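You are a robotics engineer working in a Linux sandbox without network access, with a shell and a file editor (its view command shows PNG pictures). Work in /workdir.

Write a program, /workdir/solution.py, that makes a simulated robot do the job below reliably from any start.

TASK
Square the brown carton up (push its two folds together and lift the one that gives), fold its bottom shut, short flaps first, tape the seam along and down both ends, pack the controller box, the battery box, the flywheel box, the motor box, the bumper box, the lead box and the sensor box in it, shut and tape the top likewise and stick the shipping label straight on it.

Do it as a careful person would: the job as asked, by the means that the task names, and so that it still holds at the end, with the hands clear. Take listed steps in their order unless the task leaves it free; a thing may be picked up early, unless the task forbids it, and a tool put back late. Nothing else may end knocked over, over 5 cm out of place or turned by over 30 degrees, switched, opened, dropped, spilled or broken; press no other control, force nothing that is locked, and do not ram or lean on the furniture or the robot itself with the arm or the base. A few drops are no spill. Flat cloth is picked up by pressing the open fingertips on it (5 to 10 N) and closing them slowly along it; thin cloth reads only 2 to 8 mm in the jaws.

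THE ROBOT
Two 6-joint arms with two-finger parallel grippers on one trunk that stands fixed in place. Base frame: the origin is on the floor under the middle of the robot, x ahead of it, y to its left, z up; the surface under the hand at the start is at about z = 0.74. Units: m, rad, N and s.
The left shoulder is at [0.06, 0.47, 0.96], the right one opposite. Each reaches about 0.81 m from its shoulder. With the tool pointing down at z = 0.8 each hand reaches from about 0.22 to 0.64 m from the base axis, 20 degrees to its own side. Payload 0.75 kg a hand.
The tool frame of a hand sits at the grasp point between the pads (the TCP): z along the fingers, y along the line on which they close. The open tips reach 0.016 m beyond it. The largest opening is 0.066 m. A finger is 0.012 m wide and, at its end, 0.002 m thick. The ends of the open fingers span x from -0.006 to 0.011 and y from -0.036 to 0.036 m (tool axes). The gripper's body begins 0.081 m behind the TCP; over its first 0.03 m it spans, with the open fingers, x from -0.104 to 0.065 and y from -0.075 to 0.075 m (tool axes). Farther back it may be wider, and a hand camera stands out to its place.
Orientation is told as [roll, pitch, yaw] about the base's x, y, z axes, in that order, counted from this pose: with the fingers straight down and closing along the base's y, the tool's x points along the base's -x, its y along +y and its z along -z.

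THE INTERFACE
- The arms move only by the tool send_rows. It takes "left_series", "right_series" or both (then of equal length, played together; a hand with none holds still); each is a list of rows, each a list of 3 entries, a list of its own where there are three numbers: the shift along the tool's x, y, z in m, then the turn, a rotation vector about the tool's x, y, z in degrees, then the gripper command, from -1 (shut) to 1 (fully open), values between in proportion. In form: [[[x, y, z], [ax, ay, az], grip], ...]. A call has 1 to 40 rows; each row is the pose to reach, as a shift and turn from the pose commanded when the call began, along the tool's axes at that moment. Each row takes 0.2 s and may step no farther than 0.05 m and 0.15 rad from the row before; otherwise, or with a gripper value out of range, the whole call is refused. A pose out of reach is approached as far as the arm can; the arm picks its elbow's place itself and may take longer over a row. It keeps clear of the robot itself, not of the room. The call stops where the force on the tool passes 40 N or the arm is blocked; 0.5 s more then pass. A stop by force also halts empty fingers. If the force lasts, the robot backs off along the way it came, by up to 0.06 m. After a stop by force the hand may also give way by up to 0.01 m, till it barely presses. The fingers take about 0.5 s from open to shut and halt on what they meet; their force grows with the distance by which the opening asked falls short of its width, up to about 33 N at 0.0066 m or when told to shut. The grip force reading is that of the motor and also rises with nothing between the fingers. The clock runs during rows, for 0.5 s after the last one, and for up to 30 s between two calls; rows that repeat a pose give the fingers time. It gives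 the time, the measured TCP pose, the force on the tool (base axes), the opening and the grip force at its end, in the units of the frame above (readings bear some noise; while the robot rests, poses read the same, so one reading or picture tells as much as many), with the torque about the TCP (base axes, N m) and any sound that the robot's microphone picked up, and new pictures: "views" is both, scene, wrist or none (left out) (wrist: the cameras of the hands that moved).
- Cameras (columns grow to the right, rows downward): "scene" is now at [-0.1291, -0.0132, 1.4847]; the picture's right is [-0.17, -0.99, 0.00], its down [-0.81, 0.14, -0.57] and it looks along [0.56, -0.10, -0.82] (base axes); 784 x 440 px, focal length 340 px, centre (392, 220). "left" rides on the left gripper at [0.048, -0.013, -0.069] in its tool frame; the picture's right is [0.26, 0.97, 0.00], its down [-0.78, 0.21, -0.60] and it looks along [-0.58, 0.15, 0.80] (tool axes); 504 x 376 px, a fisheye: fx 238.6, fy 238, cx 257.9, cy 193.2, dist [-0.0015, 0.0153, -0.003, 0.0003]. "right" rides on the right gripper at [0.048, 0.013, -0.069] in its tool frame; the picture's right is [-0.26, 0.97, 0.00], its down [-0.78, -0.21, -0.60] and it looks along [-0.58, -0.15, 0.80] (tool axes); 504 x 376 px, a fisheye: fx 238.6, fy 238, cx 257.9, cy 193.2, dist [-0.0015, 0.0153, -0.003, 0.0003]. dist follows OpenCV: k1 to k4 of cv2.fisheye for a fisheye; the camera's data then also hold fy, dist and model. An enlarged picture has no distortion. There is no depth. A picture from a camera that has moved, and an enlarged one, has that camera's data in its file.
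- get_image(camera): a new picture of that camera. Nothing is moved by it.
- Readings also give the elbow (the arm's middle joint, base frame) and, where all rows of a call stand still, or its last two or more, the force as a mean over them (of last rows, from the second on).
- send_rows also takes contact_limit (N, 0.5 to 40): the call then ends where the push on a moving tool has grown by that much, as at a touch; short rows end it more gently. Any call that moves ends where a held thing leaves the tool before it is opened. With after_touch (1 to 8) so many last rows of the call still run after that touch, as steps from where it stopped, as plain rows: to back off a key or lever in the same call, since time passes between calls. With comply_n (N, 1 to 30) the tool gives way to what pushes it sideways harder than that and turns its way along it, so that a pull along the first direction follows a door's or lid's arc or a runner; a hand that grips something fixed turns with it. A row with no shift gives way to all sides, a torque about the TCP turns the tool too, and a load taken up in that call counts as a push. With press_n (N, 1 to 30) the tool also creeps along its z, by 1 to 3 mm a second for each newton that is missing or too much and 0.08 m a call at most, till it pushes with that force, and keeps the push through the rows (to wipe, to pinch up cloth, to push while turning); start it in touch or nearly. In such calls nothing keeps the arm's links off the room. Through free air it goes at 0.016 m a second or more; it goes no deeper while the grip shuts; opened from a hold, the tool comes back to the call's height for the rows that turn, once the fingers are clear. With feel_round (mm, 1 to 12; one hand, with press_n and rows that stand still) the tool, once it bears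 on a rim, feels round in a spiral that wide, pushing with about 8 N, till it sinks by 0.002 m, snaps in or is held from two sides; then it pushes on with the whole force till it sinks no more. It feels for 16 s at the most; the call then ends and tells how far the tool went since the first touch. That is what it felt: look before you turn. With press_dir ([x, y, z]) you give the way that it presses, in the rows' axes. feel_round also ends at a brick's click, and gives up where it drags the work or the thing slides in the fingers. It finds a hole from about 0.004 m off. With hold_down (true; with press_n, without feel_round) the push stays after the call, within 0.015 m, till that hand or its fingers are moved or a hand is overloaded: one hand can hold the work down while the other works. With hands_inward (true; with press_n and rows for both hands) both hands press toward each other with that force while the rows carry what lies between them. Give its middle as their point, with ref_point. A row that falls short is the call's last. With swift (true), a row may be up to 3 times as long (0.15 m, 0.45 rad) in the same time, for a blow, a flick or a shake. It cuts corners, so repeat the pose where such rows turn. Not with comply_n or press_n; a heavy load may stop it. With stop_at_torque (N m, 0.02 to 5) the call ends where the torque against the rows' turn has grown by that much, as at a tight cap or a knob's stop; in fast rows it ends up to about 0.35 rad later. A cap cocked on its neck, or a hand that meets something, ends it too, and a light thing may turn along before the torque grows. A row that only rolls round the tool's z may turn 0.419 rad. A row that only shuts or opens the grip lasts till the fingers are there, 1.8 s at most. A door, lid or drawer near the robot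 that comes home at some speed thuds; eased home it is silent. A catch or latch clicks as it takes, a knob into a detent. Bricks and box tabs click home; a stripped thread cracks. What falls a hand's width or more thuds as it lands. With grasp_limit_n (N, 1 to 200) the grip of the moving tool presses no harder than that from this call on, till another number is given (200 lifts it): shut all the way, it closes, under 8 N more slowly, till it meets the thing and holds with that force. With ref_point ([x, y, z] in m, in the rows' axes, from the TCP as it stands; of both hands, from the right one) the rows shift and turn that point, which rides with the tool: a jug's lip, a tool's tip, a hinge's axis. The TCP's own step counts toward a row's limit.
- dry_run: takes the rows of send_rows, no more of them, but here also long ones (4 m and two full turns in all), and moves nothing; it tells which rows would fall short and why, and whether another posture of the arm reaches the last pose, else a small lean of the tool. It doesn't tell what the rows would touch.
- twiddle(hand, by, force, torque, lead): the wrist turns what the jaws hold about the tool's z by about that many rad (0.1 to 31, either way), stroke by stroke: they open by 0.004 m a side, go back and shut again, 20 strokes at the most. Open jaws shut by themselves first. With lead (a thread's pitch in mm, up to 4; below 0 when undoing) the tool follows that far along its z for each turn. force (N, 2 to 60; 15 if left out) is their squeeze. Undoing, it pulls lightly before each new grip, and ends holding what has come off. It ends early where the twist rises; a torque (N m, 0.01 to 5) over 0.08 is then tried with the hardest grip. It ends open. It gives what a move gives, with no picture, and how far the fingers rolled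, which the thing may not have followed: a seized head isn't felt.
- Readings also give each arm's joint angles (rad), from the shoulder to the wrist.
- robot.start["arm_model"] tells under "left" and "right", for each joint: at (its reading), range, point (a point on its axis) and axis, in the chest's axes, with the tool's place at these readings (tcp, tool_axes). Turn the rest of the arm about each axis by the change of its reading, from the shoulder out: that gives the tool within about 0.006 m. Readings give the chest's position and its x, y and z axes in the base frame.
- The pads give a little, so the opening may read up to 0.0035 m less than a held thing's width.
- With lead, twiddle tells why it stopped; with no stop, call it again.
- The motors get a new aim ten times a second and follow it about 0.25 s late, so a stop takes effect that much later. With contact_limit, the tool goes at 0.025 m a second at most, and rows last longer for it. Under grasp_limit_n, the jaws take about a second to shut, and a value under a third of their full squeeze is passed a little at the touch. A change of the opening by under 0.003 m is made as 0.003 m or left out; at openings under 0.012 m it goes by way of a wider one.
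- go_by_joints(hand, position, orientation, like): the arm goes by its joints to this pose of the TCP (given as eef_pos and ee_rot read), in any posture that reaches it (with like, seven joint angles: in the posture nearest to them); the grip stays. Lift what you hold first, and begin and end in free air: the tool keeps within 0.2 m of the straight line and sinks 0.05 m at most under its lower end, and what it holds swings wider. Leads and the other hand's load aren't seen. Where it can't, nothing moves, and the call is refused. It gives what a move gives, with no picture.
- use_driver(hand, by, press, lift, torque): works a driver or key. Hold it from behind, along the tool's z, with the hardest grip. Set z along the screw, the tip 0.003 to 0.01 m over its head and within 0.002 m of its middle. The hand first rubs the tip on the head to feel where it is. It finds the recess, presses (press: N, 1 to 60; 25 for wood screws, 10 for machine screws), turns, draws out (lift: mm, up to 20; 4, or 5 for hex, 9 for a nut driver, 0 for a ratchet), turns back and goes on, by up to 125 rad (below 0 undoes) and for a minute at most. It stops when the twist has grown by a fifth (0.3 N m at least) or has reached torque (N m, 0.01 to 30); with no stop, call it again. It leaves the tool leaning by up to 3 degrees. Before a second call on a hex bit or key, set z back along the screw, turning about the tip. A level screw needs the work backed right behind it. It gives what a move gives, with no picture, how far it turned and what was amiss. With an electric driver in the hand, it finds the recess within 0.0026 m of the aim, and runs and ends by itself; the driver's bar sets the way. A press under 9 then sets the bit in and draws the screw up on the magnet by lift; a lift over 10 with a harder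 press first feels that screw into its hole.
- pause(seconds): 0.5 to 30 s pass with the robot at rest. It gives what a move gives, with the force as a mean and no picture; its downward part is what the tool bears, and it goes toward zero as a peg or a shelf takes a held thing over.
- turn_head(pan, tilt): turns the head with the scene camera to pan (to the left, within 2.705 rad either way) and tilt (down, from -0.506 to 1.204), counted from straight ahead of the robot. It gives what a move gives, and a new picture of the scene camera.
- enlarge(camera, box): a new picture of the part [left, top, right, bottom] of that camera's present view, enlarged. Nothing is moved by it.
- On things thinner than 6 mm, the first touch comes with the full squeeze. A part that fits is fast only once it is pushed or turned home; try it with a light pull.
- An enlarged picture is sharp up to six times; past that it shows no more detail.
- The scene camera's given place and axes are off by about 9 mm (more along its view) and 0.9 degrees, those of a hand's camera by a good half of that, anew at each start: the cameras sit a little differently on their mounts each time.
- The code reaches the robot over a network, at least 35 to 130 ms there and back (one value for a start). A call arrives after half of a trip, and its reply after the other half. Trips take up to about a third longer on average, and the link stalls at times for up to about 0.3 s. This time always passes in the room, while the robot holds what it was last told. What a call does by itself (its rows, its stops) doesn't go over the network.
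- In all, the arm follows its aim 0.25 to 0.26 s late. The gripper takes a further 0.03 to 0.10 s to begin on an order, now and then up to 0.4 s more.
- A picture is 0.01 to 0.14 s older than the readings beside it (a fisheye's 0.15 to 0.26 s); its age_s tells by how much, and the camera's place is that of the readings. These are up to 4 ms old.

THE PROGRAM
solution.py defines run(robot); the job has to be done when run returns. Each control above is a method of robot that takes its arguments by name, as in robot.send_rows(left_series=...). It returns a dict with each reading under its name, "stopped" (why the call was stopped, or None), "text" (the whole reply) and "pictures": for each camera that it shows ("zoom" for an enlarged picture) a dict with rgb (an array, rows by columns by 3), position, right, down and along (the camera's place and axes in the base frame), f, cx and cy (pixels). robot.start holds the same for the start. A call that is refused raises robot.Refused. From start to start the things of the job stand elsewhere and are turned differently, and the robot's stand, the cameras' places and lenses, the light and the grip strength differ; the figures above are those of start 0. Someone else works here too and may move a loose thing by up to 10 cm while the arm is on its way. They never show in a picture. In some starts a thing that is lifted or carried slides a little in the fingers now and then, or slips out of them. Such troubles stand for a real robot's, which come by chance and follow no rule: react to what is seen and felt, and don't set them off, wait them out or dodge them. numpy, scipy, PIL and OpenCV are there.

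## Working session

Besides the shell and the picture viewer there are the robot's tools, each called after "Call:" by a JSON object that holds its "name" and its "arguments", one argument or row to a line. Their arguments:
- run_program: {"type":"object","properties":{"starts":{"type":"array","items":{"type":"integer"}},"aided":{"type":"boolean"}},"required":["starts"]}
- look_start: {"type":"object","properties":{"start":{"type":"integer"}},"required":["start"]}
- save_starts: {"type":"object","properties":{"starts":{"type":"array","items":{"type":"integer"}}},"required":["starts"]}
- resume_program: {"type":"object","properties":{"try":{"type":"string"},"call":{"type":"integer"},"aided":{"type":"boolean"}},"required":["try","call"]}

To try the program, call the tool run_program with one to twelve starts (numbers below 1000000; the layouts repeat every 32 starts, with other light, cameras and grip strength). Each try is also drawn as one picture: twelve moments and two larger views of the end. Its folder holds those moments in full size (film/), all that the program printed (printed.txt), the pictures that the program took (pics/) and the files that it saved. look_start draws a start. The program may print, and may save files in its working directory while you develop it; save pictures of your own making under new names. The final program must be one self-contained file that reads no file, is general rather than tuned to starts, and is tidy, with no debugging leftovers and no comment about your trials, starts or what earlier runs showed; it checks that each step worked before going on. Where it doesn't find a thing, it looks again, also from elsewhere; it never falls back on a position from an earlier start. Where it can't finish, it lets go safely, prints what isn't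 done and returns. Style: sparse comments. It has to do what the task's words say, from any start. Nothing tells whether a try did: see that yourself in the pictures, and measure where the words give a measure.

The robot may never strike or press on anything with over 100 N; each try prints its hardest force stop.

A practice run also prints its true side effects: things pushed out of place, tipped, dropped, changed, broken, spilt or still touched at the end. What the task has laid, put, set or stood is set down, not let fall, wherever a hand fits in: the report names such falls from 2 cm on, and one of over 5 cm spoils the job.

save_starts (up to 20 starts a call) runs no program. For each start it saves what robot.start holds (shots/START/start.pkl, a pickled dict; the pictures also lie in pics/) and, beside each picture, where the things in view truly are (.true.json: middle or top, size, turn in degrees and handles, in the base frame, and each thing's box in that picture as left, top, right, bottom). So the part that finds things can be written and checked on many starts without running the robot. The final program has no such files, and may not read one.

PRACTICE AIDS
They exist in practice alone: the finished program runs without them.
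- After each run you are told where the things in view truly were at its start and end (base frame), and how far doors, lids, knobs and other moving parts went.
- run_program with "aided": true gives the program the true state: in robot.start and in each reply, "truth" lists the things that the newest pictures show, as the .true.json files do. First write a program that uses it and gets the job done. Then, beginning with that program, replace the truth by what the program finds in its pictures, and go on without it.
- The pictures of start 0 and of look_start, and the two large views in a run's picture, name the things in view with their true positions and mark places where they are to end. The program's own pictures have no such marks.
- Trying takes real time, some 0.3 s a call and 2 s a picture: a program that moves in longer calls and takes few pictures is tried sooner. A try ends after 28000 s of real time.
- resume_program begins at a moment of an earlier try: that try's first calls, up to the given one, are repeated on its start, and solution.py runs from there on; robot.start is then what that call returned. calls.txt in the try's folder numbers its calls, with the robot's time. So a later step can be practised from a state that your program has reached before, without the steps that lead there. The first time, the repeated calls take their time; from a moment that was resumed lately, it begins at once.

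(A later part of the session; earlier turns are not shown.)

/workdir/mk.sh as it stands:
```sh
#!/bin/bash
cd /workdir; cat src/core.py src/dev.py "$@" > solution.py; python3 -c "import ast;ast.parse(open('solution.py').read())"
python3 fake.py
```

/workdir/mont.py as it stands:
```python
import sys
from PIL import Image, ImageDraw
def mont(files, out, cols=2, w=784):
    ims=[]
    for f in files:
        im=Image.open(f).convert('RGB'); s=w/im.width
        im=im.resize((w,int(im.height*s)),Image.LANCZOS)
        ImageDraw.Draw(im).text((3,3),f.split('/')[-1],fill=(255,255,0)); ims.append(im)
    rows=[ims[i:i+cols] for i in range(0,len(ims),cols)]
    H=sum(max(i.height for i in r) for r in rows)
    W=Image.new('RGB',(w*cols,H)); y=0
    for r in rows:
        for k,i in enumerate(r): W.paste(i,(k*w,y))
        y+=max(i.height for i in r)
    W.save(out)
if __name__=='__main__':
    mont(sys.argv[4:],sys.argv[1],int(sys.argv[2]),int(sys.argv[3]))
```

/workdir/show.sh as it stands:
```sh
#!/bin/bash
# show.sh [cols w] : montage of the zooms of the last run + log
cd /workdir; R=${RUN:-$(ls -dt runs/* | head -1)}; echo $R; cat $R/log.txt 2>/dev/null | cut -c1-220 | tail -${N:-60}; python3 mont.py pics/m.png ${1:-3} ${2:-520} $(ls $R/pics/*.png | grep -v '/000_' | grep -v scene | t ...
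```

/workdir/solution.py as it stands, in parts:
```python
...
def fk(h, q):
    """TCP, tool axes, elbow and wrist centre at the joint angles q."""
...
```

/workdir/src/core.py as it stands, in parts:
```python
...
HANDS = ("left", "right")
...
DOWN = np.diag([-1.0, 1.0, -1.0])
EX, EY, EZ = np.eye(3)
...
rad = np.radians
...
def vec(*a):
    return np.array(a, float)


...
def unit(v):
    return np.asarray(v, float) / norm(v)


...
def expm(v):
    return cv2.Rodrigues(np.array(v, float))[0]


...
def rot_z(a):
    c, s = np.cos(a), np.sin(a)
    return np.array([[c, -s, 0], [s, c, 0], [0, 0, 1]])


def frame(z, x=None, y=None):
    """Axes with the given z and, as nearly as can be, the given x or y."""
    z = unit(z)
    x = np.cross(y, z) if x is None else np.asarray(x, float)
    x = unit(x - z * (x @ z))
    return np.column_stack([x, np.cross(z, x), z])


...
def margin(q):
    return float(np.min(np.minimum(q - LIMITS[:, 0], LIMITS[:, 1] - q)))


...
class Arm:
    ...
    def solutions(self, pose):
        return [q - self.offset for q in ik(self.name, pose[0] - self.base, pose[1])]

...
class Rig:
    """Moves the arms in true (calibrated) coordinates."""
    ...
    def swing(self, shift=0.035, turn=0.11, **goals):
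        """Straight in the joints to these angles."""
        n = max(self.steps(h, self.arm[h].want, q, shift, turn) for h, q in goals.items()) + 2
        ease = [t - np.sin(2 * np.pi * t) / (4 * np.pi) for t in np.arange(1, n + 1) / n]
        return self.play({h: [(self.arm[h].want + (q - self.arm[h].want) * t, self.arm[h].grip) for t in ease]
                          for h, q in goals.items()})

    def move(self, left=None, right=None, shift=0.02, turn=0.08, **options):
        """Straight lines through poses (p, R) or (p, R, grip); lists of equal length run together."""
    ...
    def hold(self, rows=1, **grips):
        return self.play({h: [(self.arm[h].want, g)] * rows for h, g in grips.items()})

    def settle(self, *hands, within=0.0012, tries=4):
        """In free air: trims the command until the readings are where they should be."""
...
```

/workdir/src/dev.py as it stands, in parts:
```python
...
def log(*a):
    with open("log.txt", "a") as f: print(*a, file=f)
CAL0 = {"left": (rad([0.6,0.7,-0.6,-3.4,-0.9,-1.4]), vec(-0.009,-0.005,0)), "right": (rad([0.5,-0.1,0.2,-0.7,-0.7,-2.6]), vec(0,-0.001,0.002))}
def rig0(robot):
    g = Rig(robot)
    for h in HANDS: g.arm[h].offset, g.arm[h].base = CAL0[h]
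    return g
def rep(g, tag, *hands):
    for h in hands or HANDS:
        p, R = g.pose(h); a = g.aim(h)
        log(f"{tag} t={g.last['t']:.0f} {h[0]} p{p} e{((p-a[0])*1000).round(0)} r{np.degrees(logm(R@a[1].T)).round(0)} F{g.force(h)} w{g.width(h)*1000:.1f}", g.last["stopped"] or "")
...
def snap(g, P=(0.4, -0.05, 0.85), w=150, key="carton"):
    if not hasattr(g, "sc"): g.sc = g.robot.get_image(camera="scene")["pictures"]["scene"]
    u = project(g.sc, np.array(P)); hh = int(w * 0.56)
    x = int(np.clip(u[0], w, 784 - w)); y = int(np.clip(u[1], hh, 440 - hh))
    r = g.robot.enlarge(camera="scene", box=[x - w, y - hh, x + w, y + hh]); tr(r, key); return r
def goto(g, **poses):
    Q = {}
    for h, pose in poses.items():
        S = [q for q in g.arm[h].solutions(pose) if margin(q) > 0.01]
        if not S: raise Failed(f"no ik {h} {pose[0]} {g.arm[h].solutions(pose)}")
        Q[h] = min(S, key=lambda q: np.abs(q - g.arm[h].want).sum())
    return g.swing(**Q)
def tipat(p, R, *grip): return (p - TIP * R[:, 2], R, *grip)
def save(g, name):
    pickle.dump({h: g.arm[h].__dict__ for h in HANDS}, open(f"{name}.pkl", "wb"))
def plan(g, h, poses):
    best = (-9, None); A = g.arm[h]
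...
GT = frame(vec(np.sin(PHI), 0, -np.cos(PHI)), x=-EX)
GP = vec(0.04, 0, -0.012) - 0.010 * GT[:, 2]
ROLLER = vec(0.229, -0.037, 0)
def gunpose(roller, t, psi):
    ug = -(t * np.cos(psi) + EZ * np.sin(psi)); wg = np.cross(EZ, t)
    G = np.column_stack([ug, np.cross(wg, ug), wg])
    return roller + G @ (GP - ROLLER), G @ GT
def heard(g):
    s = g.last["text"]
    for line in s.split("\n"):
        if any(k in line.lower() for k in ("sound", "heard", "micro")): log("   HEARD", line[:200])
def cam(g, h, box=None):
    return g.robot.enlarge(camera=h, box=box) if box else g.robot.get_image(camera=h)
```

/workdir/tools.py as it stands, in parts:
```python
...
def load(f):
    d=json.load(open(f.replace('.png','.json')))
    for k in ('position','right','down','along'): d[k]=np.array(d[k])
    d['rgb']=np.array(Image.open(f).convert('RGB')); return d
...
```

```bash
cd /workdir && N=22 ./show.sh 4 400
```

```text
runs/015_start0
 [ 0.074  0.623  1.631  1.16   1.36   1.762]
 [ 0.051  0.797  1.461  1.168  1.475  1.888]
 [ 0.035  0.973  1.288  1.192  1.582  2.019]]
press t=32 l p[ 0.459 -0.067  0.775] e[ 9. -7. 25.] r[-2. -1.  0.] F[-5.   6.5  8.7] w66.0 
above t=38 r p[ 0.378 -0.228  0.973] e[ 0.  1. -0.] r[0. 0. 0.] F[-1.  -0.7 -5. ] w21.6 
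z0.01 t=39 r p[ 0.378 -0.229  0.965] e[1. 1. 1.] r[ 0. -0.  0.] F[ 0.6 -0.5 -2.4] w21.6 
z0 t=40 r p[ 0.379 -0.228  0.96 ] e[1. 1. 6.] r[ 0. -1.  1.] F[ 0.2 -0.3  1.4] w21.6 
z-0.005 t=41 r p[ 0.379 -0.226  0.959] e[ 1.  3. 10.] r[ 0. -2.  1.] F[-1.6  0.1  6. ] w21.6 
z-0.01 t=42 r p[ 0.38  -0.225  0.955] e[ 2.  4. 12.] r[ 0. -3.  1.] F[0.5 0.5 7.7] w21.6 
d0.02 t=43 r p[ 0.362 -0.223  0.954] e[ 4.  2. 11.] r[-0. -3.  1.] F[3.7 0.9 3. ] w21.6 
d0.05 t=45 r p[ 0.333 -0.214  0.953] e[ 3.  2. 10.] r[-0. -3.  1.] F[ 3.5 -0.5  3.3] w21.6 
d0.08 t=47 r p[ 0.303 -0.206  0.955] e[ 3.  3. 11.] r[-0. -3.  1.] F[3.7 0.9 3.6] w21.6 
d0.11 t=49 r p[ 0.273 -0.198  0.953] e[ 2.  3. 10.] r[-0. -3.  1.] F[2.8 0.7 3.5] w21.7 
   T red tape gun:[0.32, -0.217, 0.91] y-14.0 t90
psi90 t=52 r p[ 0.378 -0.225  0.971] e[ 7.  2. 18.] r[ 2. -3. -0.] F[-0.8 -0.5 10.1] w21.6 
psi120 t=55 r p[ 0.463 -0.25   0.916] e[3. 2. 7.] r[ 1. -0. -1.] F[-3.3  0.3  2.7] w22.2 
psi135 t=57 r p[ 0.5   -0.257  0.892] e[ 7.  3. 22.] r[ 2. -1. -1.] F[-3.7 -1.1 15.6] w22.6 
psi150 t=59 r p[ 0.536 -0.265  0.867] e[21.  1. 44.] r[ 3. -3. -3.] F[ 1.6 -2.4 25.6] w24.1 
   T red tape gun:[0.488, -0.262, 0.827] y168.0 t90
pull t=61 r p[ 0.494 -0.256  0.876] e[ 8.  3. 15.] r[ 2. -2. -1.] F[ 5.9 -1.2  2.9] w21.8 
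pull t=65 r p[ 0.432 -0.245  1.012] e[ 1. -1. -4.] r[-0. -1.  1.] F[ 5.1  0.6 -4.2] w21.6 
   T red tape gun:[0.417, -0.251, 0.952] y171.0 t89
```

View /workdir/pics/m.png

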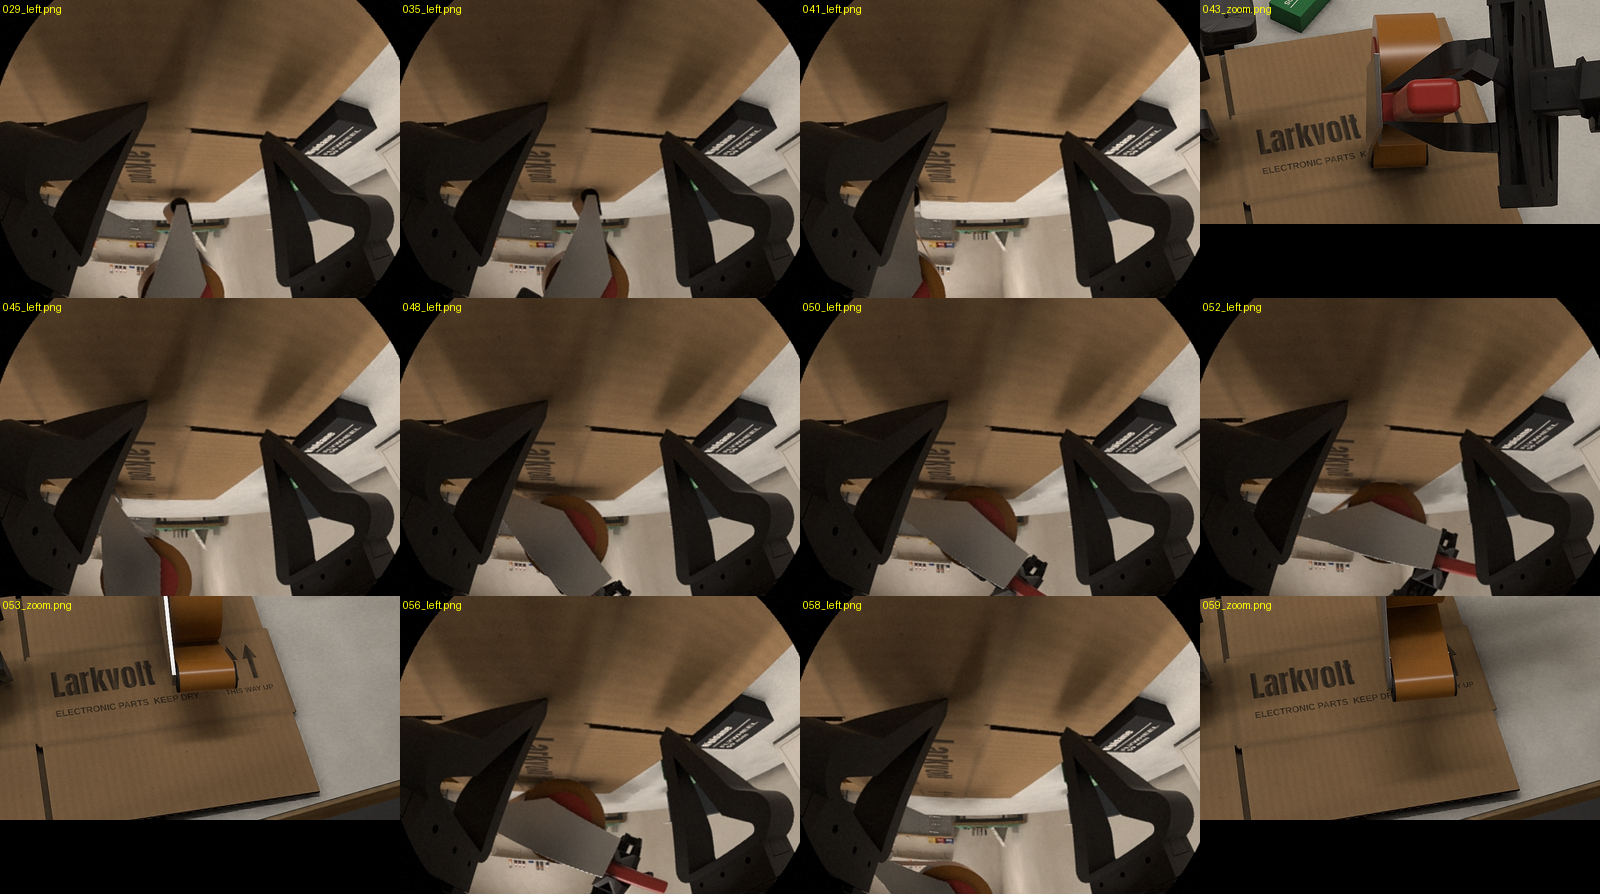

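```bash
cd /workdir && cat runs/015_start0/calls.txt | head -16 | cut -c1-100; cat > exp/e10.py <<'E'
def run(robot):
    g = rig0(robot)
    g.last = robot.turn_head(pan=-0.3, tilt=0.85)
    G = rot_z(rad(-13)); o = vec(0.367, -0.428, 0.769)
    R = G @ GT; p = o + G @ GP
    goto(g, right=(p + 0.12 * EZ, R), left=(vec(0.3, 0.3, 1.0), DOWN))
    g.move(right=(p + 0.04 * EZ, R)); g.settle("right")
    g.move(right=(p, R), shift=0.01); g.settle("right")
    g.hold(3, right=-1)
    g.move(right=(p + 0.2 * EZ, R), shift=0.02)
    cp = vec(-0.129, -0.013, 1.485)
    N = vec(0.2, -0.06, 1.2); d = unit(cp - N)
    import itertools
    def show(G, N):
        pose = (N + G @ (GP - ROLLER), G @ GT)
        S = [q for q in g.arm["right"].solutions(pose) if margin(q) > 0.02]
        if not S: log("no", G[:, 0]); return
        goto(g, right=pose); g.settle("right"); snap(g, N, 36, "gun")
    u0 = unit(EY - d * d[1]); v0 = np.cross(d, u0); G0 = np.column_stack([u0, v0, d])
    show(G0, N); show(G0 @ expm(EX * 0.7), N); show(G0 @ expm(EX * -0.7), N); show(G0 @ expm(EX * -1.3), N); show(G0 @ expm(EY * -0.7), N); show(G0 @ expm(EY * -0.7) @ expm(EX * 0.9), N)
E
./mk.sh exp/e10.py; cat /tmp/fake/log.txt
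```

```text
1 1.1 s turn_head
2 5.6 s send_rows
3 10.0 s send_rows
4 10.7 s send_rows
5 12.1 s send_rows
6 12.9 s send_rows
7 13.8 s send_rows
8 14.5 s send_rows
9 15.3 s send_rows
10 16.6 s send_rows
11 17.4 s send_rows
12 18.3 s send_rows
13 19.0 s send_rows
14 19.8 s send_rows
15 21.3 s send_rows
16 23.9 s send_rows
fake ok 25 calls 44 s
   T 
   T 
   T 
   T 
   T 
   T 
```

Call:
{"name": "run_program", "arguments": {
  "starts": [0],
  "aided": true
}}

```text
start 0: the program ran to its end; ended at 51 s after 40 calls; force stops 0; side effects: sp gun is still touched; picture: runs/016_start0/film.png
truly, at the start (base frame, m): controller box middle [0.504, 0.351, 0.752], turned -90.0 degrees; brown carton inside top [0.357, -0.026, 0.828], turned -94.0 degrees; battery box middle [0.346, 0.275, 0.756], turned 169.0 degrees; flywheel box middle [0.573, -0.086, 0.75], turned 89.0 degrees; motor box middle [0.469, 0.225, 0.759], turned -131.0 degrees; bumper box middle [0.613, 0.326, 0.754], turned -10.0 degrees; lead box middle [0.589, -0.2, 0.753], turned 131.0 degrees; sensor box middle [0.63, 0.07, 0.751], turned 156.0 degrees; shipping label middle [0.682, -0.331, 0.815], turned -88.0 degrees; brown carton front bottom flap middle [0.308, -0.022, 0.742], turned to 0.0 degrees (shut 90.0, open 0.0); brown carton back bottom flap middle [0.295, -0.191, 0.752], turned to 0.0 degrees (shut 90.0, open 0.0); brown carton left bottom flap middle [0.315, 0.013, 0.749], turned to 0.0 degrees (shut 90.0, open 0.0); brown carton back wall middle [0.388, -0.199, 0.752], turned to 178.0 degrees (shut 90.0, open 0.0); brown carton left wall middle [0.404, 0.006, 0.749], turned to 2.0 degrees (shut 90.0, open 0.0); brown carton left top flap middle [0.494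, -0.001, 0.749], turned to 0.0 degrees (shut 90.0, open 0.0); brown carton front top flap middle [0.495, -0.037, 0.742], turned to 0.0 degrees (shut 90.0, open 0.0)
truly, at the end (base frame, m): controller box middle [0.504, 0.351, 0.752], turned -90.0 degrees; brown carton inside top [0.357, -0.026, 0.828], turned -94.0 degrees; battery box middle [0.346, 0.275, 0.756], turned 169.0 degrees; flywheel box middle [0.573, -0.086, 0.75], turned 89.0 degrees; motor box middle [0.469, 0.225, 0.759], turned -131.0 degrees; bumper box middle [0.613, 0.326, 0.754], turned -10.0 degrees; sensor box middle [0.63, 0.07, 0.751], turned 156.0 degrees; shipping label middle [0.682, -0.331, 0.815], turned -88.0 degrees; red tape gun middle [0.208, -0.193, 1.148], turned 117.0 degrees; brown carton back bottom flap middle [0.295, -0.191, 0.752], turned to 0.0 degrees (shut 90.0, open 0.0); brown carton left bottom flap middle [0.315, 0.013, 0.749], turned to 0.0 degrees (shut 90.0, open 0.0); brown carton back wall middle [0.388, -0.199, 0.752], turned to 178.0 degrees (shut 90.0, open 0.0); brown carton left wall middle [0.404, 0.006, 0.749], turned to 2.0 degrees (shut 90.0, open 0.0); brown carton front bottom flap middle [0.308, -0.022, 0.742], turned to 0.0 degrees (shut 90.0, open 0.0); brown carton back top flap middle [0.482, -0.206, 0.752], turned to 0.0 degrees (shut 90.0, open 0.0); brown carton left top flap middle [0.494, -0.001, 0.749], turned to 0.0 degrees (shut 90.0, open 0.0)
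truly, parts that move: brown carton front bottom flap turns from 90 (shut) to 0 (open) degrees: 0 at the start, 0 to 0 on the way, 0 at the end; brown carton back bottom flap turns from 90 (shut) to 0 (open) degrees: 0 at the start, 0 to 0 on the way, 0 at the end; brown carton left bottom flap turns from 90 (shut) to 0 (open) degrees: 0 at the start, 0 to 0 on the way, 0 at the end; brown carton back wall turns from 90 (shut) to 0 (open) degrees: 178 at the start, 178 to 178 on the way, 178 at the end; brown carton left wall turns from 90 (shut) to 0 (open) degrees: 2 at the start, 2 to 2 on the way, 2 at the end; brown carton left top flap turns from 90 (shut) to 0 (open) degrees: 0 at the start, 0 to 0 on the way, 0 at the end; brown carton front top flap turns from 90 (shut) to 0 (open) degrees: 0 at the start, 0 to 0 on the way, 0 at the end; brown carton back top flap turns from 90 (shut) to 0 (open) degrees: 0 at the start, 0 to 0 on the way, 0 at the end
```

```bash
cd /workdir && N=22 ./show.sh 2 780
```

```text
runs/016_start0
   T red tape gun:[0.156, -0.193, 1.167] y84.0 t49
   T red tape gun:[0.136, -0.188, 1.2] y85.0 t10
   T red tape gun:[0.189, -0.196, 1.152] y84.0 t89
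   T red tape gun:[0.22, -0.199, 1.161] y84.0 t124
   T red tape gun:[0.221, -0.171, 1.109] y116.0 t57
   T red tape gun:[0.208, -0.193, 1.148] y117.0 t21
```

View /workdir/pics/m.png

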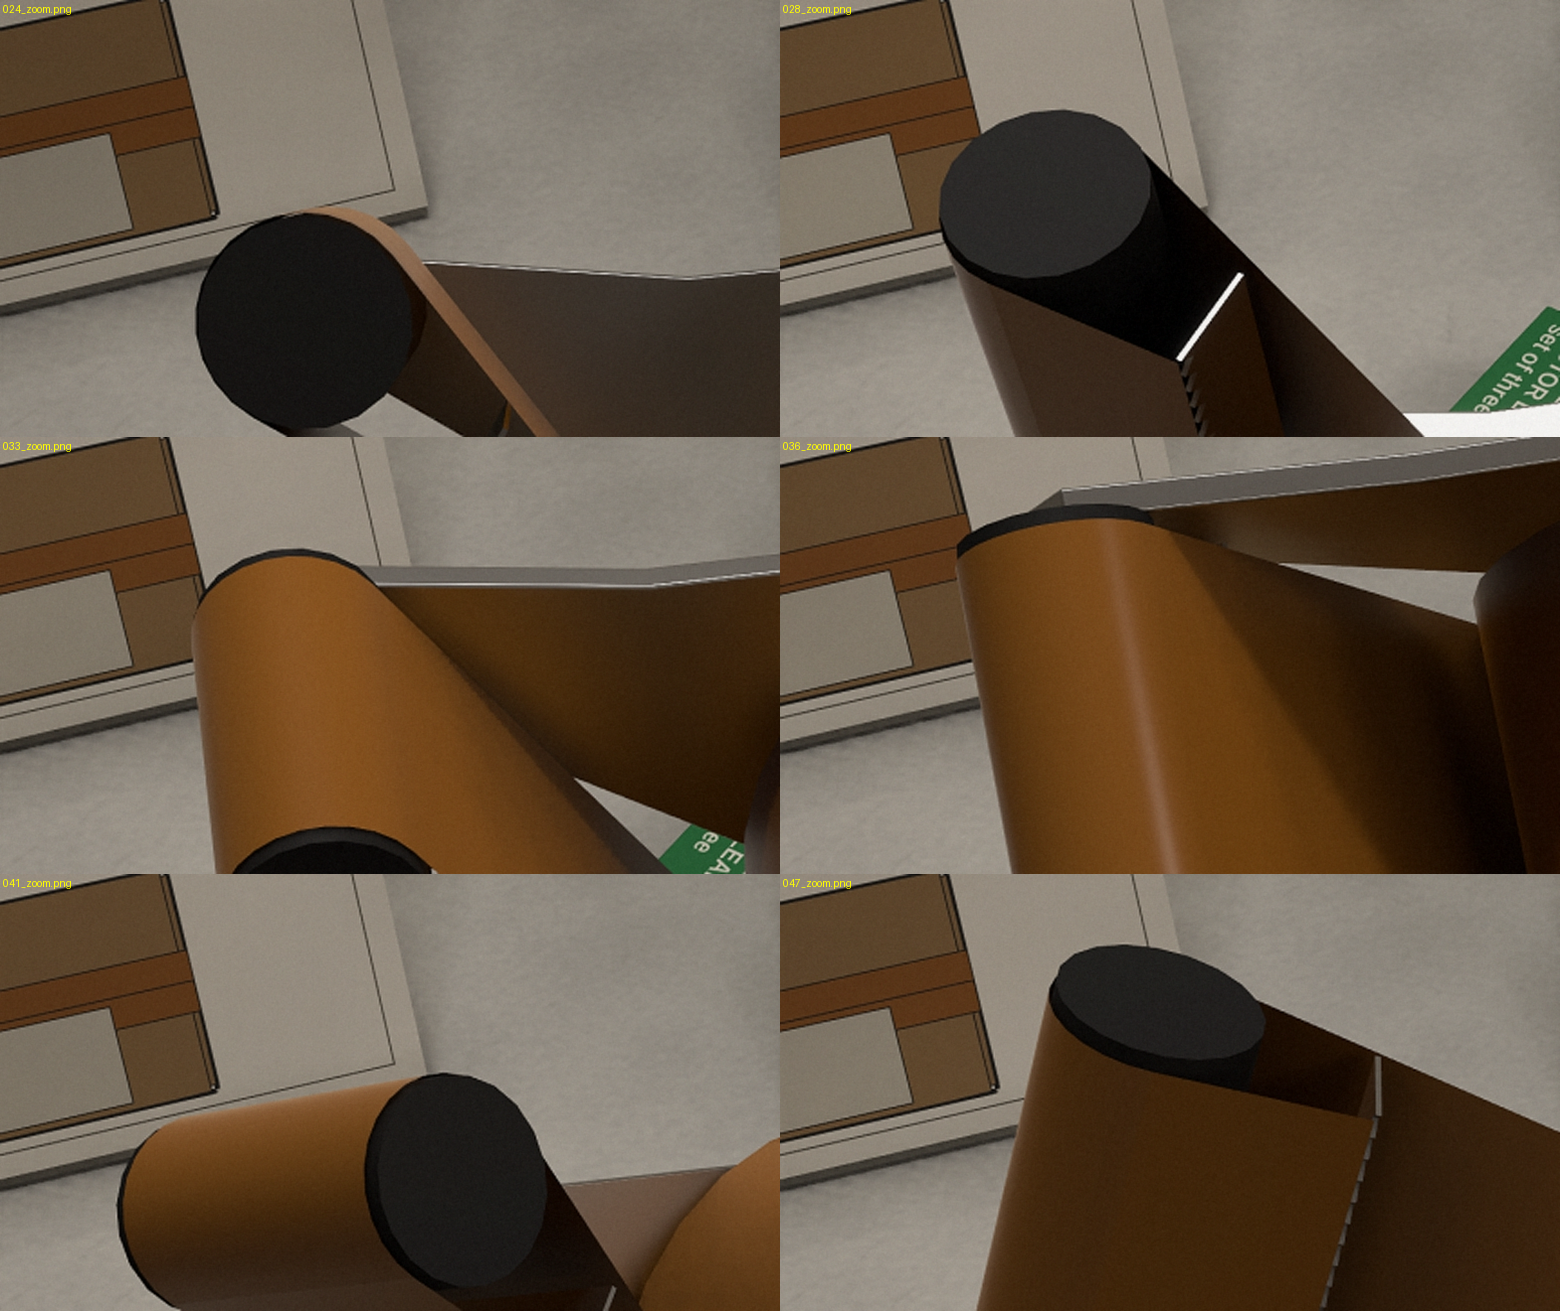

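```bash
cd /workdir && python3 - <<'E'
from PIL import Image
R='runs/015_start0/pics/'
W=Image.new('RGB',(1560,1000))
for i,n in enumerate(['035_left','041_left','045_left','048_left']):
    im=Image.open(R+n+'.png').crop((120,190,315,300)).resize((780,440),Image.BICUBIC); W.paste(im,((i%2)*780,(i//2)*440))
W.crop((0,0,1560,880)).save('pics/m.png')
E
```

```text
(no output)
```

View /workdir/pics/m.png

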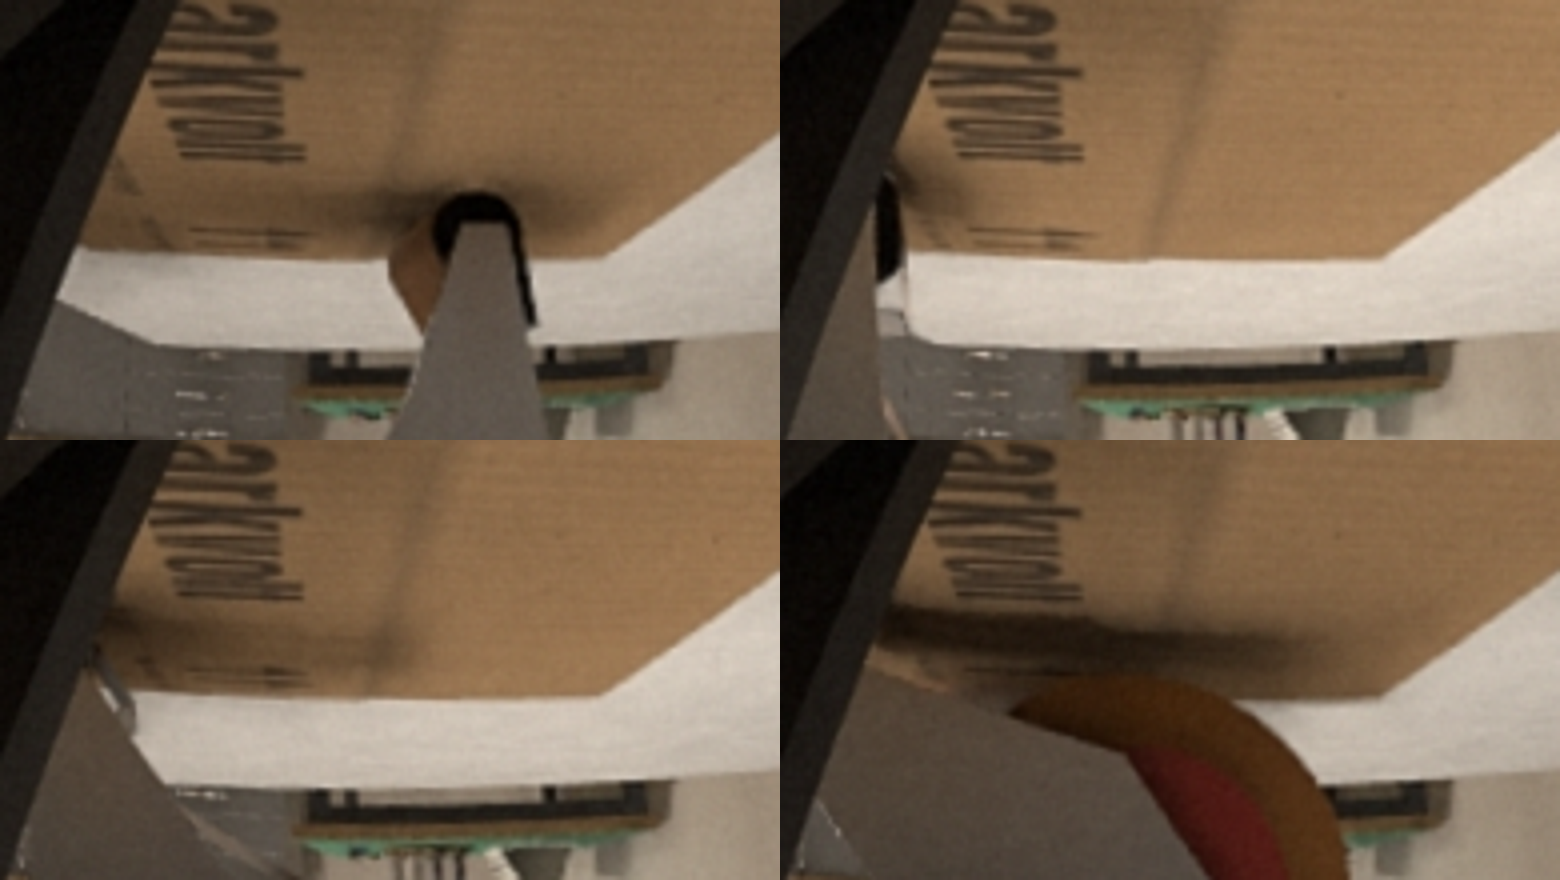

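```bash
cd /workdir
python3 - <<'E'
s=open('/workdir/src/dev.py').read()
s=s.replace('''def rig0(robot):
    g = Rig(robot)
    for h in HANDS: g.arm[h].offset, g.arm[h].base = CAL0[h]
    return g
''','''STATE = None
class Counter:
    def __init__(self, robot, n=0): self.r, self.n, self.start, self.Refused = robot, n, robot.start, robot.Refused
    def __getattr__(self, name):
        f = getattr(self.r, name)
        def call(**k):
            self.n += 1
            return f(**k)
        return call
def rig0(robot):
    g = Rig(Counter(robot))
    for h in HANDS: g.arm[h].offset, g.arm[h].base = CAL0[h]
    if STATE:
        st = pickle.loads(STATE); g.robot.n = st["n"]; g.last = st["last"]; g.mem = st["mem"]
        for h in HANDS: g.arm[h].__dict__.update(st[h])
    else: g.mem = {}
    return g
def ck(g, name):
    st = {h: g.arm[h].__dict__ for h in HANDS}; st.update(n=g.robot.n, last={k: v for k, v in g.last.items() if k != "pictures"}, mem=g.mem)
    pickle.dump(st, open(f"{name}.pkl", "wb")); log("CK", name, g.robot.n)
''')
s=s.replace('''def save(g, name):
    pickle.dump({h: g.arm[h].__dict__ for h in HANDS}, open(f"{name}.pkl", "wb"))
''','')
open('/workdir/src/dev.py','w').write(s)
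E
cat > mk.sh <<'E'
#!/bin/bash
cd /workdir; cat src/core.py src/dev.py "$@" > solution.py
if [ -n "$RESUME" ]; then python3 -c "
import pickle;b=open('$RESUME','rb').read();open('solution.py','a').write('\nSTATE = %r\n'%b);print('resume at call',pickle.loads(b)['n'])"; fi
python3 fake.py
E
python3 - <<'E'
s=open('/workdir/fake.py').read()
s=s.replace("s.n=0\n","s.n=0\n        if S.get('STATE'): s.now=pickle.loads(S['STATE'])['last']\n")
open('/workdir/fake.py','w').write(s)
E
cat > exp/e11.py <<'E'
def run(robot):
    g = rig0(robot)
    g.last = g.robot.turn_head(pan=-0.3, tilt=0.85)
    G = rot_z(rad(-13)); o = vec(0.367, -0.428, 0.769)
    R = G @ GT; p = o + G @ GP
    L = frame(vec(0.1, -0.45, -1), x=vec(0.1, 1, 0))
    goto(g, right=(p + 0.12 * EZ, R)); g.swing(left=plan(g, "left", [(vec(0.4, 0.05, z), L) for z in (0.85, 0.8, 0.75)])[1][0])
    g.move(right=(p + 0.04 * EZ, R)); g.settle("right")
    g.move(right=(p, R), shift=0.01); g.settle("right")
    g.hold(3, right=-1)
    g.move(right=(p + 0.2 * EZ, R), shift=0.02)
    ck(g, "gun")
    def trial(A, ang, psi, depth, dwell):
        t = vec(np.cos(rad(ang)), np.sin(rad(ang)), 0); psi = rad(psi)
        path = [gunpose(A + 0.06 * EZ, t, psi), gunpose(A - depth * EZ, t, psi)] + [gunpose(A + d * t - depth * EZ, t, psi) for d in (0.02, 0.04)] + [gunpose(A + 0.05 * t + 0.05 * EZ, t, psi)]
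        m, Q = plan(g, "right", path); log(m)
        g.swing(right=Q[0]); g.move(right=gunpose(A + 0.015 * EZ, t, psi)); g.settle("right")
        g.move(right=path[1], shift=0.004); g.hold(dwell, right=-1); rep(g, "press", "right"); heard(g)
        g.move(right=path[3], shift=0.004); rep(g, "drag", "right"); heard(g)
        g.move(right=path[4], shift=0.006); rep(g, "up", "right"); heard(g)
        cam(g, "left", [120, 190, 315, 336]); snap(g, A, 70, "tape")
    g.move(left=(vec(0.4, 0.05, 0.755), L), shift=0.01)
    trial(vec(0.42, -0.2, 0.766), 165, 60, 0.03, 10)
    trial(vec(0.44, -0.25, 0.766), 165, 30, 0.02, 10)
    trial(vec(0.40, -0.25, 0.766), 165, 100, 0.02, 10)
    trial(vec(0.45, -0.38, 0.752), 165, 75, 0.02, 10)
E
./mk.sh exp/e11.py; grep -v "t=" /tmp/fake/log.txt
```

```text
fake ok 52 calls 98 s
CK gun 12
0.28249583803753175
   T 
0.2966658595883711
   T 
0.9033968056525646
   T 
0.7378640913437562
   T 
```

Call:
{"name": "run_program", "arguments": {
  "starts": [0],
  "aided": true
}}

```text
start 0: the program ran to its end; ended at 95 s after 60 calls; force stops 0; side effects: sp carton left is still touched; sp gun is still touched; picture: runs/017_start0/film.png
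truly, at the start (base frame, m): controller box middle [0.504, 0.351, 0.752], turned -90.0 degrees; brown carton inside top [0.357, -0.026, 0.828], turned -94.0 degrees; battery box middle [0.346, 0.275, 0.756], turned 169.0 degrees; flywheel box middle [0.573, -0.086, 0.75], turned 89.0 degrees; motor box middle [0.469, 0.225, 0.759], turned -131.0 degrees; bumper box middle [0.613, 0.326, 0.754], turned -10.0 degrees; lead box middle [0.589, -0.2, 0.753], turned 131.0 degrees; sensor box middle [0.63, 0.07, 0.751], turned 156.0 degrees; shipping label middle [0.682, -0.331, 0.815], turned -88.0 degrees; brown carton front bottom flap middle [0.308, -0.022, 0.742], turned to 0.0 degrees (shut 90.0, open 0.0); brown carton back bottom flap middle [0.295, -0.191, 0.752], turned to 0.0 degrees (shut 90.0, open 0.0); brown carton left bottom flap middle [0.315, 0.013, 0.749], turned to 0.0 degrees (shut 90.0, open 0.0); brown carton back wall middle [0.388, -0.199, 0.752], turned to 178.0 degrees (shut 90.0, open 0.0); brown carton left wall middle [0.404, 0.006, 0.749], turned to 2.0 degrees (shut 90.0, open 0.0); brown carton left top flap middle [0.494, -0.001, 0.749], turned to 0.0 degrees (shut 90.0, open 0.0); brown carton front top flap middle [0.495, -0.037, 0.742], turned to 0.0 degrees (shut 90.0, open 0.0)
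truly, at the end (base frame, m): controller box middle [0.504, 0.351, 0.752], turned -90.0 degrees; brown carton inside top [0.359, -0.028, 0.828], turned -95.0 degrees; battery box middle [0.346, 0.275, 0.756], turned 169.0 degrees; flywheel box middle [0.573, -0.086, 0.75], turned 89.0 degrees; motor box middle [0.469, 0.225, 0.759], turned -131.0 degrees; bumper box middle [0.613, 0.326, 0.754], turned -10.0 degrees; lead box middle [0.589, -0.2, 0.753], turned 131.0 degrees; sensor box middle [0.63, 0.07, 0.751], turned 156.0 degrees; shipping label middle [0.682, -0.331, 0.815], turned -88.0 degrees; brown carton left wall middle [0.407, 0.003, 0.748], turned to 2.0 degrees (shut 90.0, open 0.0); red tape gun middle [0.323, -0.341, 0.895], turned -53.0 degrees; brown carton left bottom flap middle [0.317, 0.011, 0.748], turned to 0.0 degrees (shut 90.0, open 0.0); brown carton left top flap middle [0.496, -0.005, 0.749], turned to 0.0 degrees (shut 90.0, open 0.0); brown carton front bottom flap middle [0.31, -0.024, 0.742], turned to 0.1 degrees (shut 90.0, open 0.0); brown carton front top flap middle [0.497, -0.04, 0.742], turned to 0.1 degrees (shut 90.0, open 0.0); brown carton back bottom flap middle [0.296, -0.193, 0.752], turned to 0.0 degrees (shut 90.0, open 0.0)
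truly, parts that move: brown carton front bottom flap turns from 90 (shut) to 0 (open) degrees: 0 at the start, 0 to 0.1 on the way, 0.1 at the end; brown carton back bottom flap turns from 90 (shut) to 0 (open) degrees: 0 at the start, 0 to 0 on the way, 0 at the end; brown carton left bottom flap turns from 90 (shut) to 0 (open) degrees: 0 at the start, 0 to 0 on the way, 0 at the end; brown carton back wall turns from 90 (shut) to 0 (open) degrees: 178 at the start, 178 to 178 on the way, 178 at the end; brown carton left wall turns from 90 (shut) to 0 (open) degrees: 2 at the start, 2 to 2 on the way, 2 at the end; brown carton left top flap turns from 90 (shut) to 0 (open) degrees: 0 at the start, 0 to 0 on the way, 0 at the end; brown carton front top flap turns from 90 (shut) to 0 (open) degrees: 0 at the start, 0 to 0.1 on the way, 0.1 at the end; brown carton back top flap turns from 90 (shut) to 0 (open) degrees: 0 at the start, 0 to 0 on the way, 0 at the end
```

```bash
cd /workdir && N=32 ./show.sh 4 400
```

```text
runs/017_start0
CK gun 13
0.28249583803753175
press t=40 r p[ 0.362 -0.173  0.946] e[ 4.  6. 23.] r[ 1. -5.  2.] F[-0.9  0.7 10.6] w22.4 
drag t=42 r p[ 0.325 -0.166  0.941] e[ 6.  3. 18.] r[ 0. -5.  1.] F[2.6 2.4 2.9] w23.1 
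up t=46 r p[ 0.313 -0.167  1.005] e[ 3. -1.  2.] r[ 0. -1. -0.] F[ 1.3  0.5 -4.9] w21.7 
   T red tape gun:[0.355, -0.185, 0.96] y-16.0 t90
0.2966658595883711
press t=56 r p[ 0.301 -0.201  0.884] e[5. 6. 9.] r[-0. -3.  1.] F[-1.2 -1.7  4. ] w21.8 
drag t=58 r p[ 0.275 -0.199  0.88 ] e[18. -2.  4.] r[-1. -3.  0.] F[2.1 0.1 0.9] w22.0 
up t=61 r p[ 0.263 -0.198  0.942] e[15. -4. -4.] r[-0.  1. -0.] F[ 0.9  0.2 -7.8] w21.7 
   T red tape gun:[0.32, -0.221, 0.924] y-16.0 t90
0.9033968056525646
press t=73 r p[ 0.419 -0.25   0.86 ] e[-50.  14. -72.] r[-20. -33.  -7.] F[-2.1  0.5  0.1] w21.7 
drag t=75 r p[ 0.392 -0.229  0.85 ] e[-38.  25. -81.] r[-20. -37.  -6.] F[ 1.1 -2.4  4.3] w21.8 
up t=78 r p[ 0.343 -0.195  0.88 ] e[ -78.   57. -122.] r[-22. -33.  -6.] F[ 1.5  0.3 -6.4] w21.7 
   T red tape gun:[0.354, -0.249, 0.861] y-90.0 t45
0.7378640913437562
press t=90 r p[ 0.361 -0.347  0.888] e[-76.  25. -42.] r[-20. -35.  -9.] F[-1.7  0.  -1.8] w21.7 
drag t=92 r p[ 0.335 -0.328  0.876] e[-63.  34. -54.] r[-21. -38.  -8.] F[ 1.6 -0.7  2.7] w21.7 
up t=95 r p[ 0.286 -0.293  0.911] e[-103.   66.  -89.] r[-22. -35.  -6.] F[-0.9  0.1 -8.9] w21.7 
   T red tape gun:[0.323, -0.341, 0.895] y-53.0 t70
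```

View /workdir/pics/m.png

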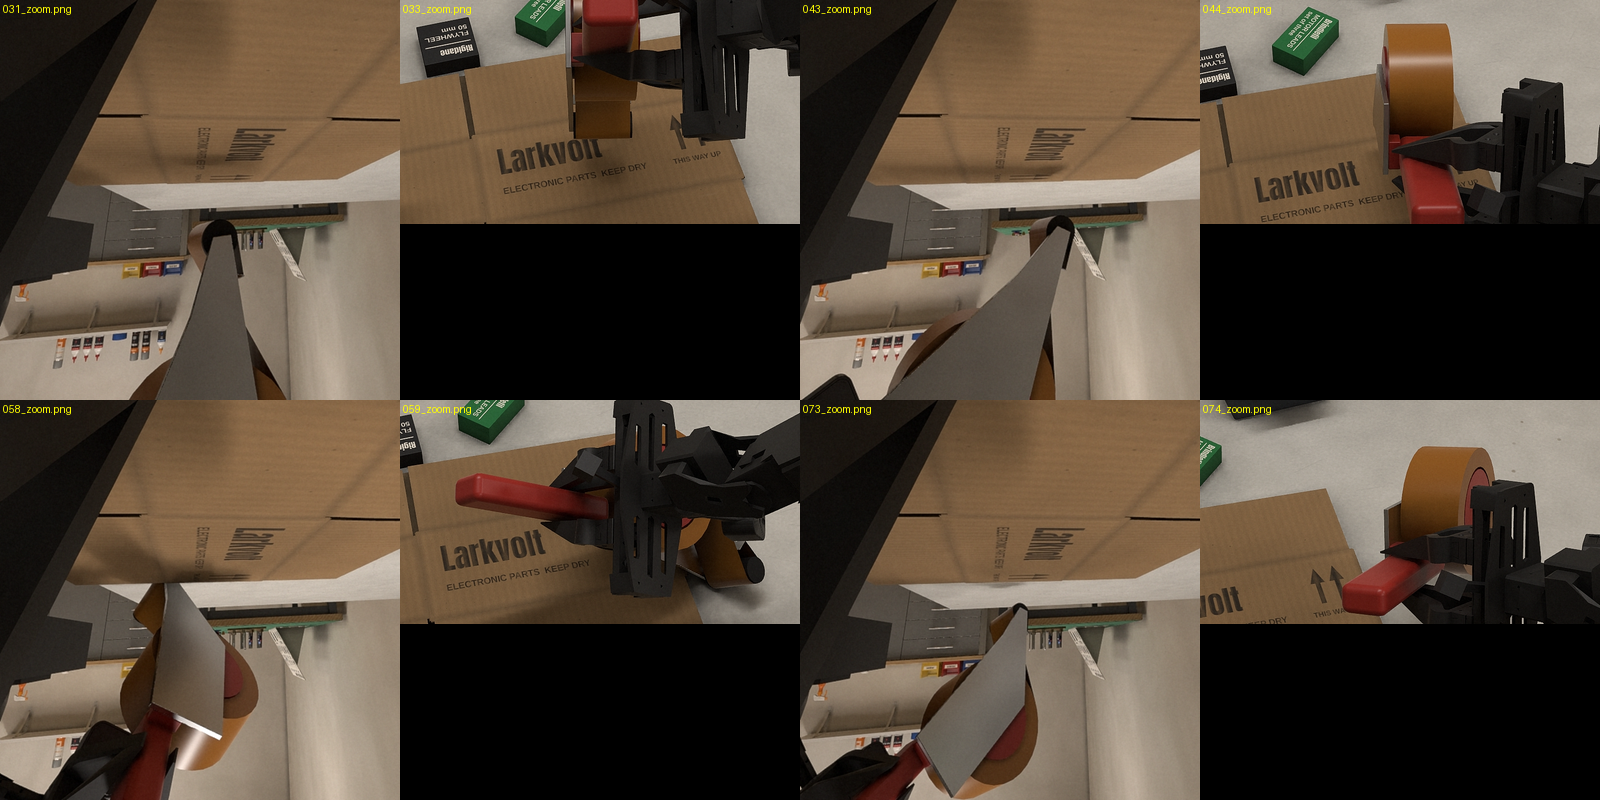

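```bash
cd /workdir
ls runs/004_start0/pics | head -3; cat > exp/e12.py <<'E'
def run(robot):
    g = rig0(robot)
    g.swing(left=vec(-0.3, -0.6, 1.6, 0, 1.6, 0), right=vec(-0.3, -0.6, 1.6, 0, 1.6, 0))
    out = {"pics": [], "truth": {}}
    for pan, tilt in ((0.0, 0.85), (-0.5, 0.85), (0.5, 0.85)):
        r = robot.turn_head(pan=pan, tilt=tilt)
        out["pics"].append(r["pictures"]["scene"]); out["truth"].update({t["name"]: t for t in r["truth"]})
    pickle.dump(out, open("data.pkl", "wb"))
E
./mk.sh exp/e12.py; python3 - <<'E'
exec(open('/workdir/solution.py').read())
print(fk('left',vec(-0.3, -0.6, 1.6, 0, 1.6, 0)))
import pickle
for s in range(16):
    d=pickle.load(open(f'/workdir/shots/{s}/start.pkl','rb')); print(s,d['left_joint angles'],d['right_joint angles'], d['chest position'])
E
```

```text
000_left.json
000_left.png
000_right.json
fake ok 1 calls 5 s
(array([0.285, 0.54 , 1.232]), array([[-0.819, -0.296,  0.492],
       [-0.253,  0.955,  0.152],
       [-0.516,  0.   , -0.857]]), array([-0.055,  0.435,  1.241]), array([0.187, 0.509, 1.404]))
0 [0.873, 0.11, 0.0, 1.363, 0.0, 1.679, 0.869] [1.056, 0.295, 0.0, 1.185, 0.0, 1.672, 1.056] [0.0001, 0.0001, 0.9599]
1 [0.916, 0.346, 0.0, 1.316, 0.0, 1.494, 0.913] [1.042, 0.155, 0.0, 1.321, 0.0, 1.677, 1.038] [-0.0, 0.0, 0.96]
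2 [0.888, 0.206, 0.0, 1.377, 0.0, 1.571, 0.888] [1.052, 0.267, 0.0, 1.192, 0.0, 1.695, 1.049] [0.0, 0.0001, 0.96]
3 [0.504, 0.155, 0.0, 1.456, -0.002, 1.543, 0.503] [1.061, 0.333, 0.0, 1.105, 0.0, 1.717, 1.059] [0.0001, 0.0001, 0.9598]
4 [0.913, 0.333, 0.0, 1.323, 0.0, 1.497, 0.913] [0.911, 0.314, 0.0, 1.307, 0.0, 1.532, 0.908] [0.0, 0.0001, 0.9598]
5 [0.712, 0.143, 0.0, 1.388, -0.002, 1.623, 0.71] [0.89, 0.215, 0.0, 1.358, 0.002, 1.581, 0.89] [0.0, 0.0, 0.9599]
6 [0.497, 0.099, 0.0, 1.415, 0.002, 1.639, 0.497] [0.942, 0.466, 0.0, 1.154, 0.0, 1.536, 0.939] [0.0001, 0.0, 0.9601]
7 [0.693, 0.082, 0.0, 1.676, 0.002, 1.393, 0.693] [0.929, 0.407, 0.0, 1.264, 0.002, 1.484, 0.927] [0.0001, -0.0, 0.9599]
8 [0.911, 0.325, 0.0, 1.297, 0.002, 1.534, 0.909] [0.548, 0.211, 0.0, 1.403, -0.002, 1.538, 0.548] [-0.0002, 0.0, 0.9599]
9 [0.272, -0.38, 0.0, 2.231, 0.002, 1.3, 0.271] [1.152, 0.833, 0.0, 0.635, 0.0, 1.691, 1.15] [-0.0, -0.0001, 0.9601]
10 [1.058, 0.318, 0.0, 1.145, 0.0, 1.693, 1.056] [0.899, 0.26, 0.0, 1.408, 0.0, 1.485, 0.895] [-0.0001, -0.0001, 0.96]
11 [0.688, 0.044, 0.0, 1.487, 0.0, 1.623, 0.684] [0.915, 0.332, 0.0, 1.255, 0.0, 1.569, 0.913] [-0.0, -0.0001, 0.96]
12 [0.71, 0.141, 0.0, 1.491, 0.002, 1.522, 0.709] [0.951, 0.504, 0.0, 1.066, 0.0, 1.587, 0.948] [0.0001, 0.0001, 0.96]
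13 [0.52, -0.016, 0.0, 1.63, 0.0, 1.538, 0.518] [1.075, 0.429, 0.0, 1.332, 0.0, 1.395, 1.073] [-0.0, 0.0001, 0.9599]
14 [0.719, 0.173, 0.0, 1.497, -0.002, 1.484, 0.716] [1.066, 0.368, 0.0, 1.054, 0.0, 1.731, 1.065] [-0.0001, 0.0002, 0.96]
15 [0.463, 0.253, 0.0, 1.466, 0.002, 1.435, 0.461] [0.958, 0.552, 0.0, 0.902, 0.003, 1.7, 0.955] [-0.0, -0.0001, 0.9601]
```

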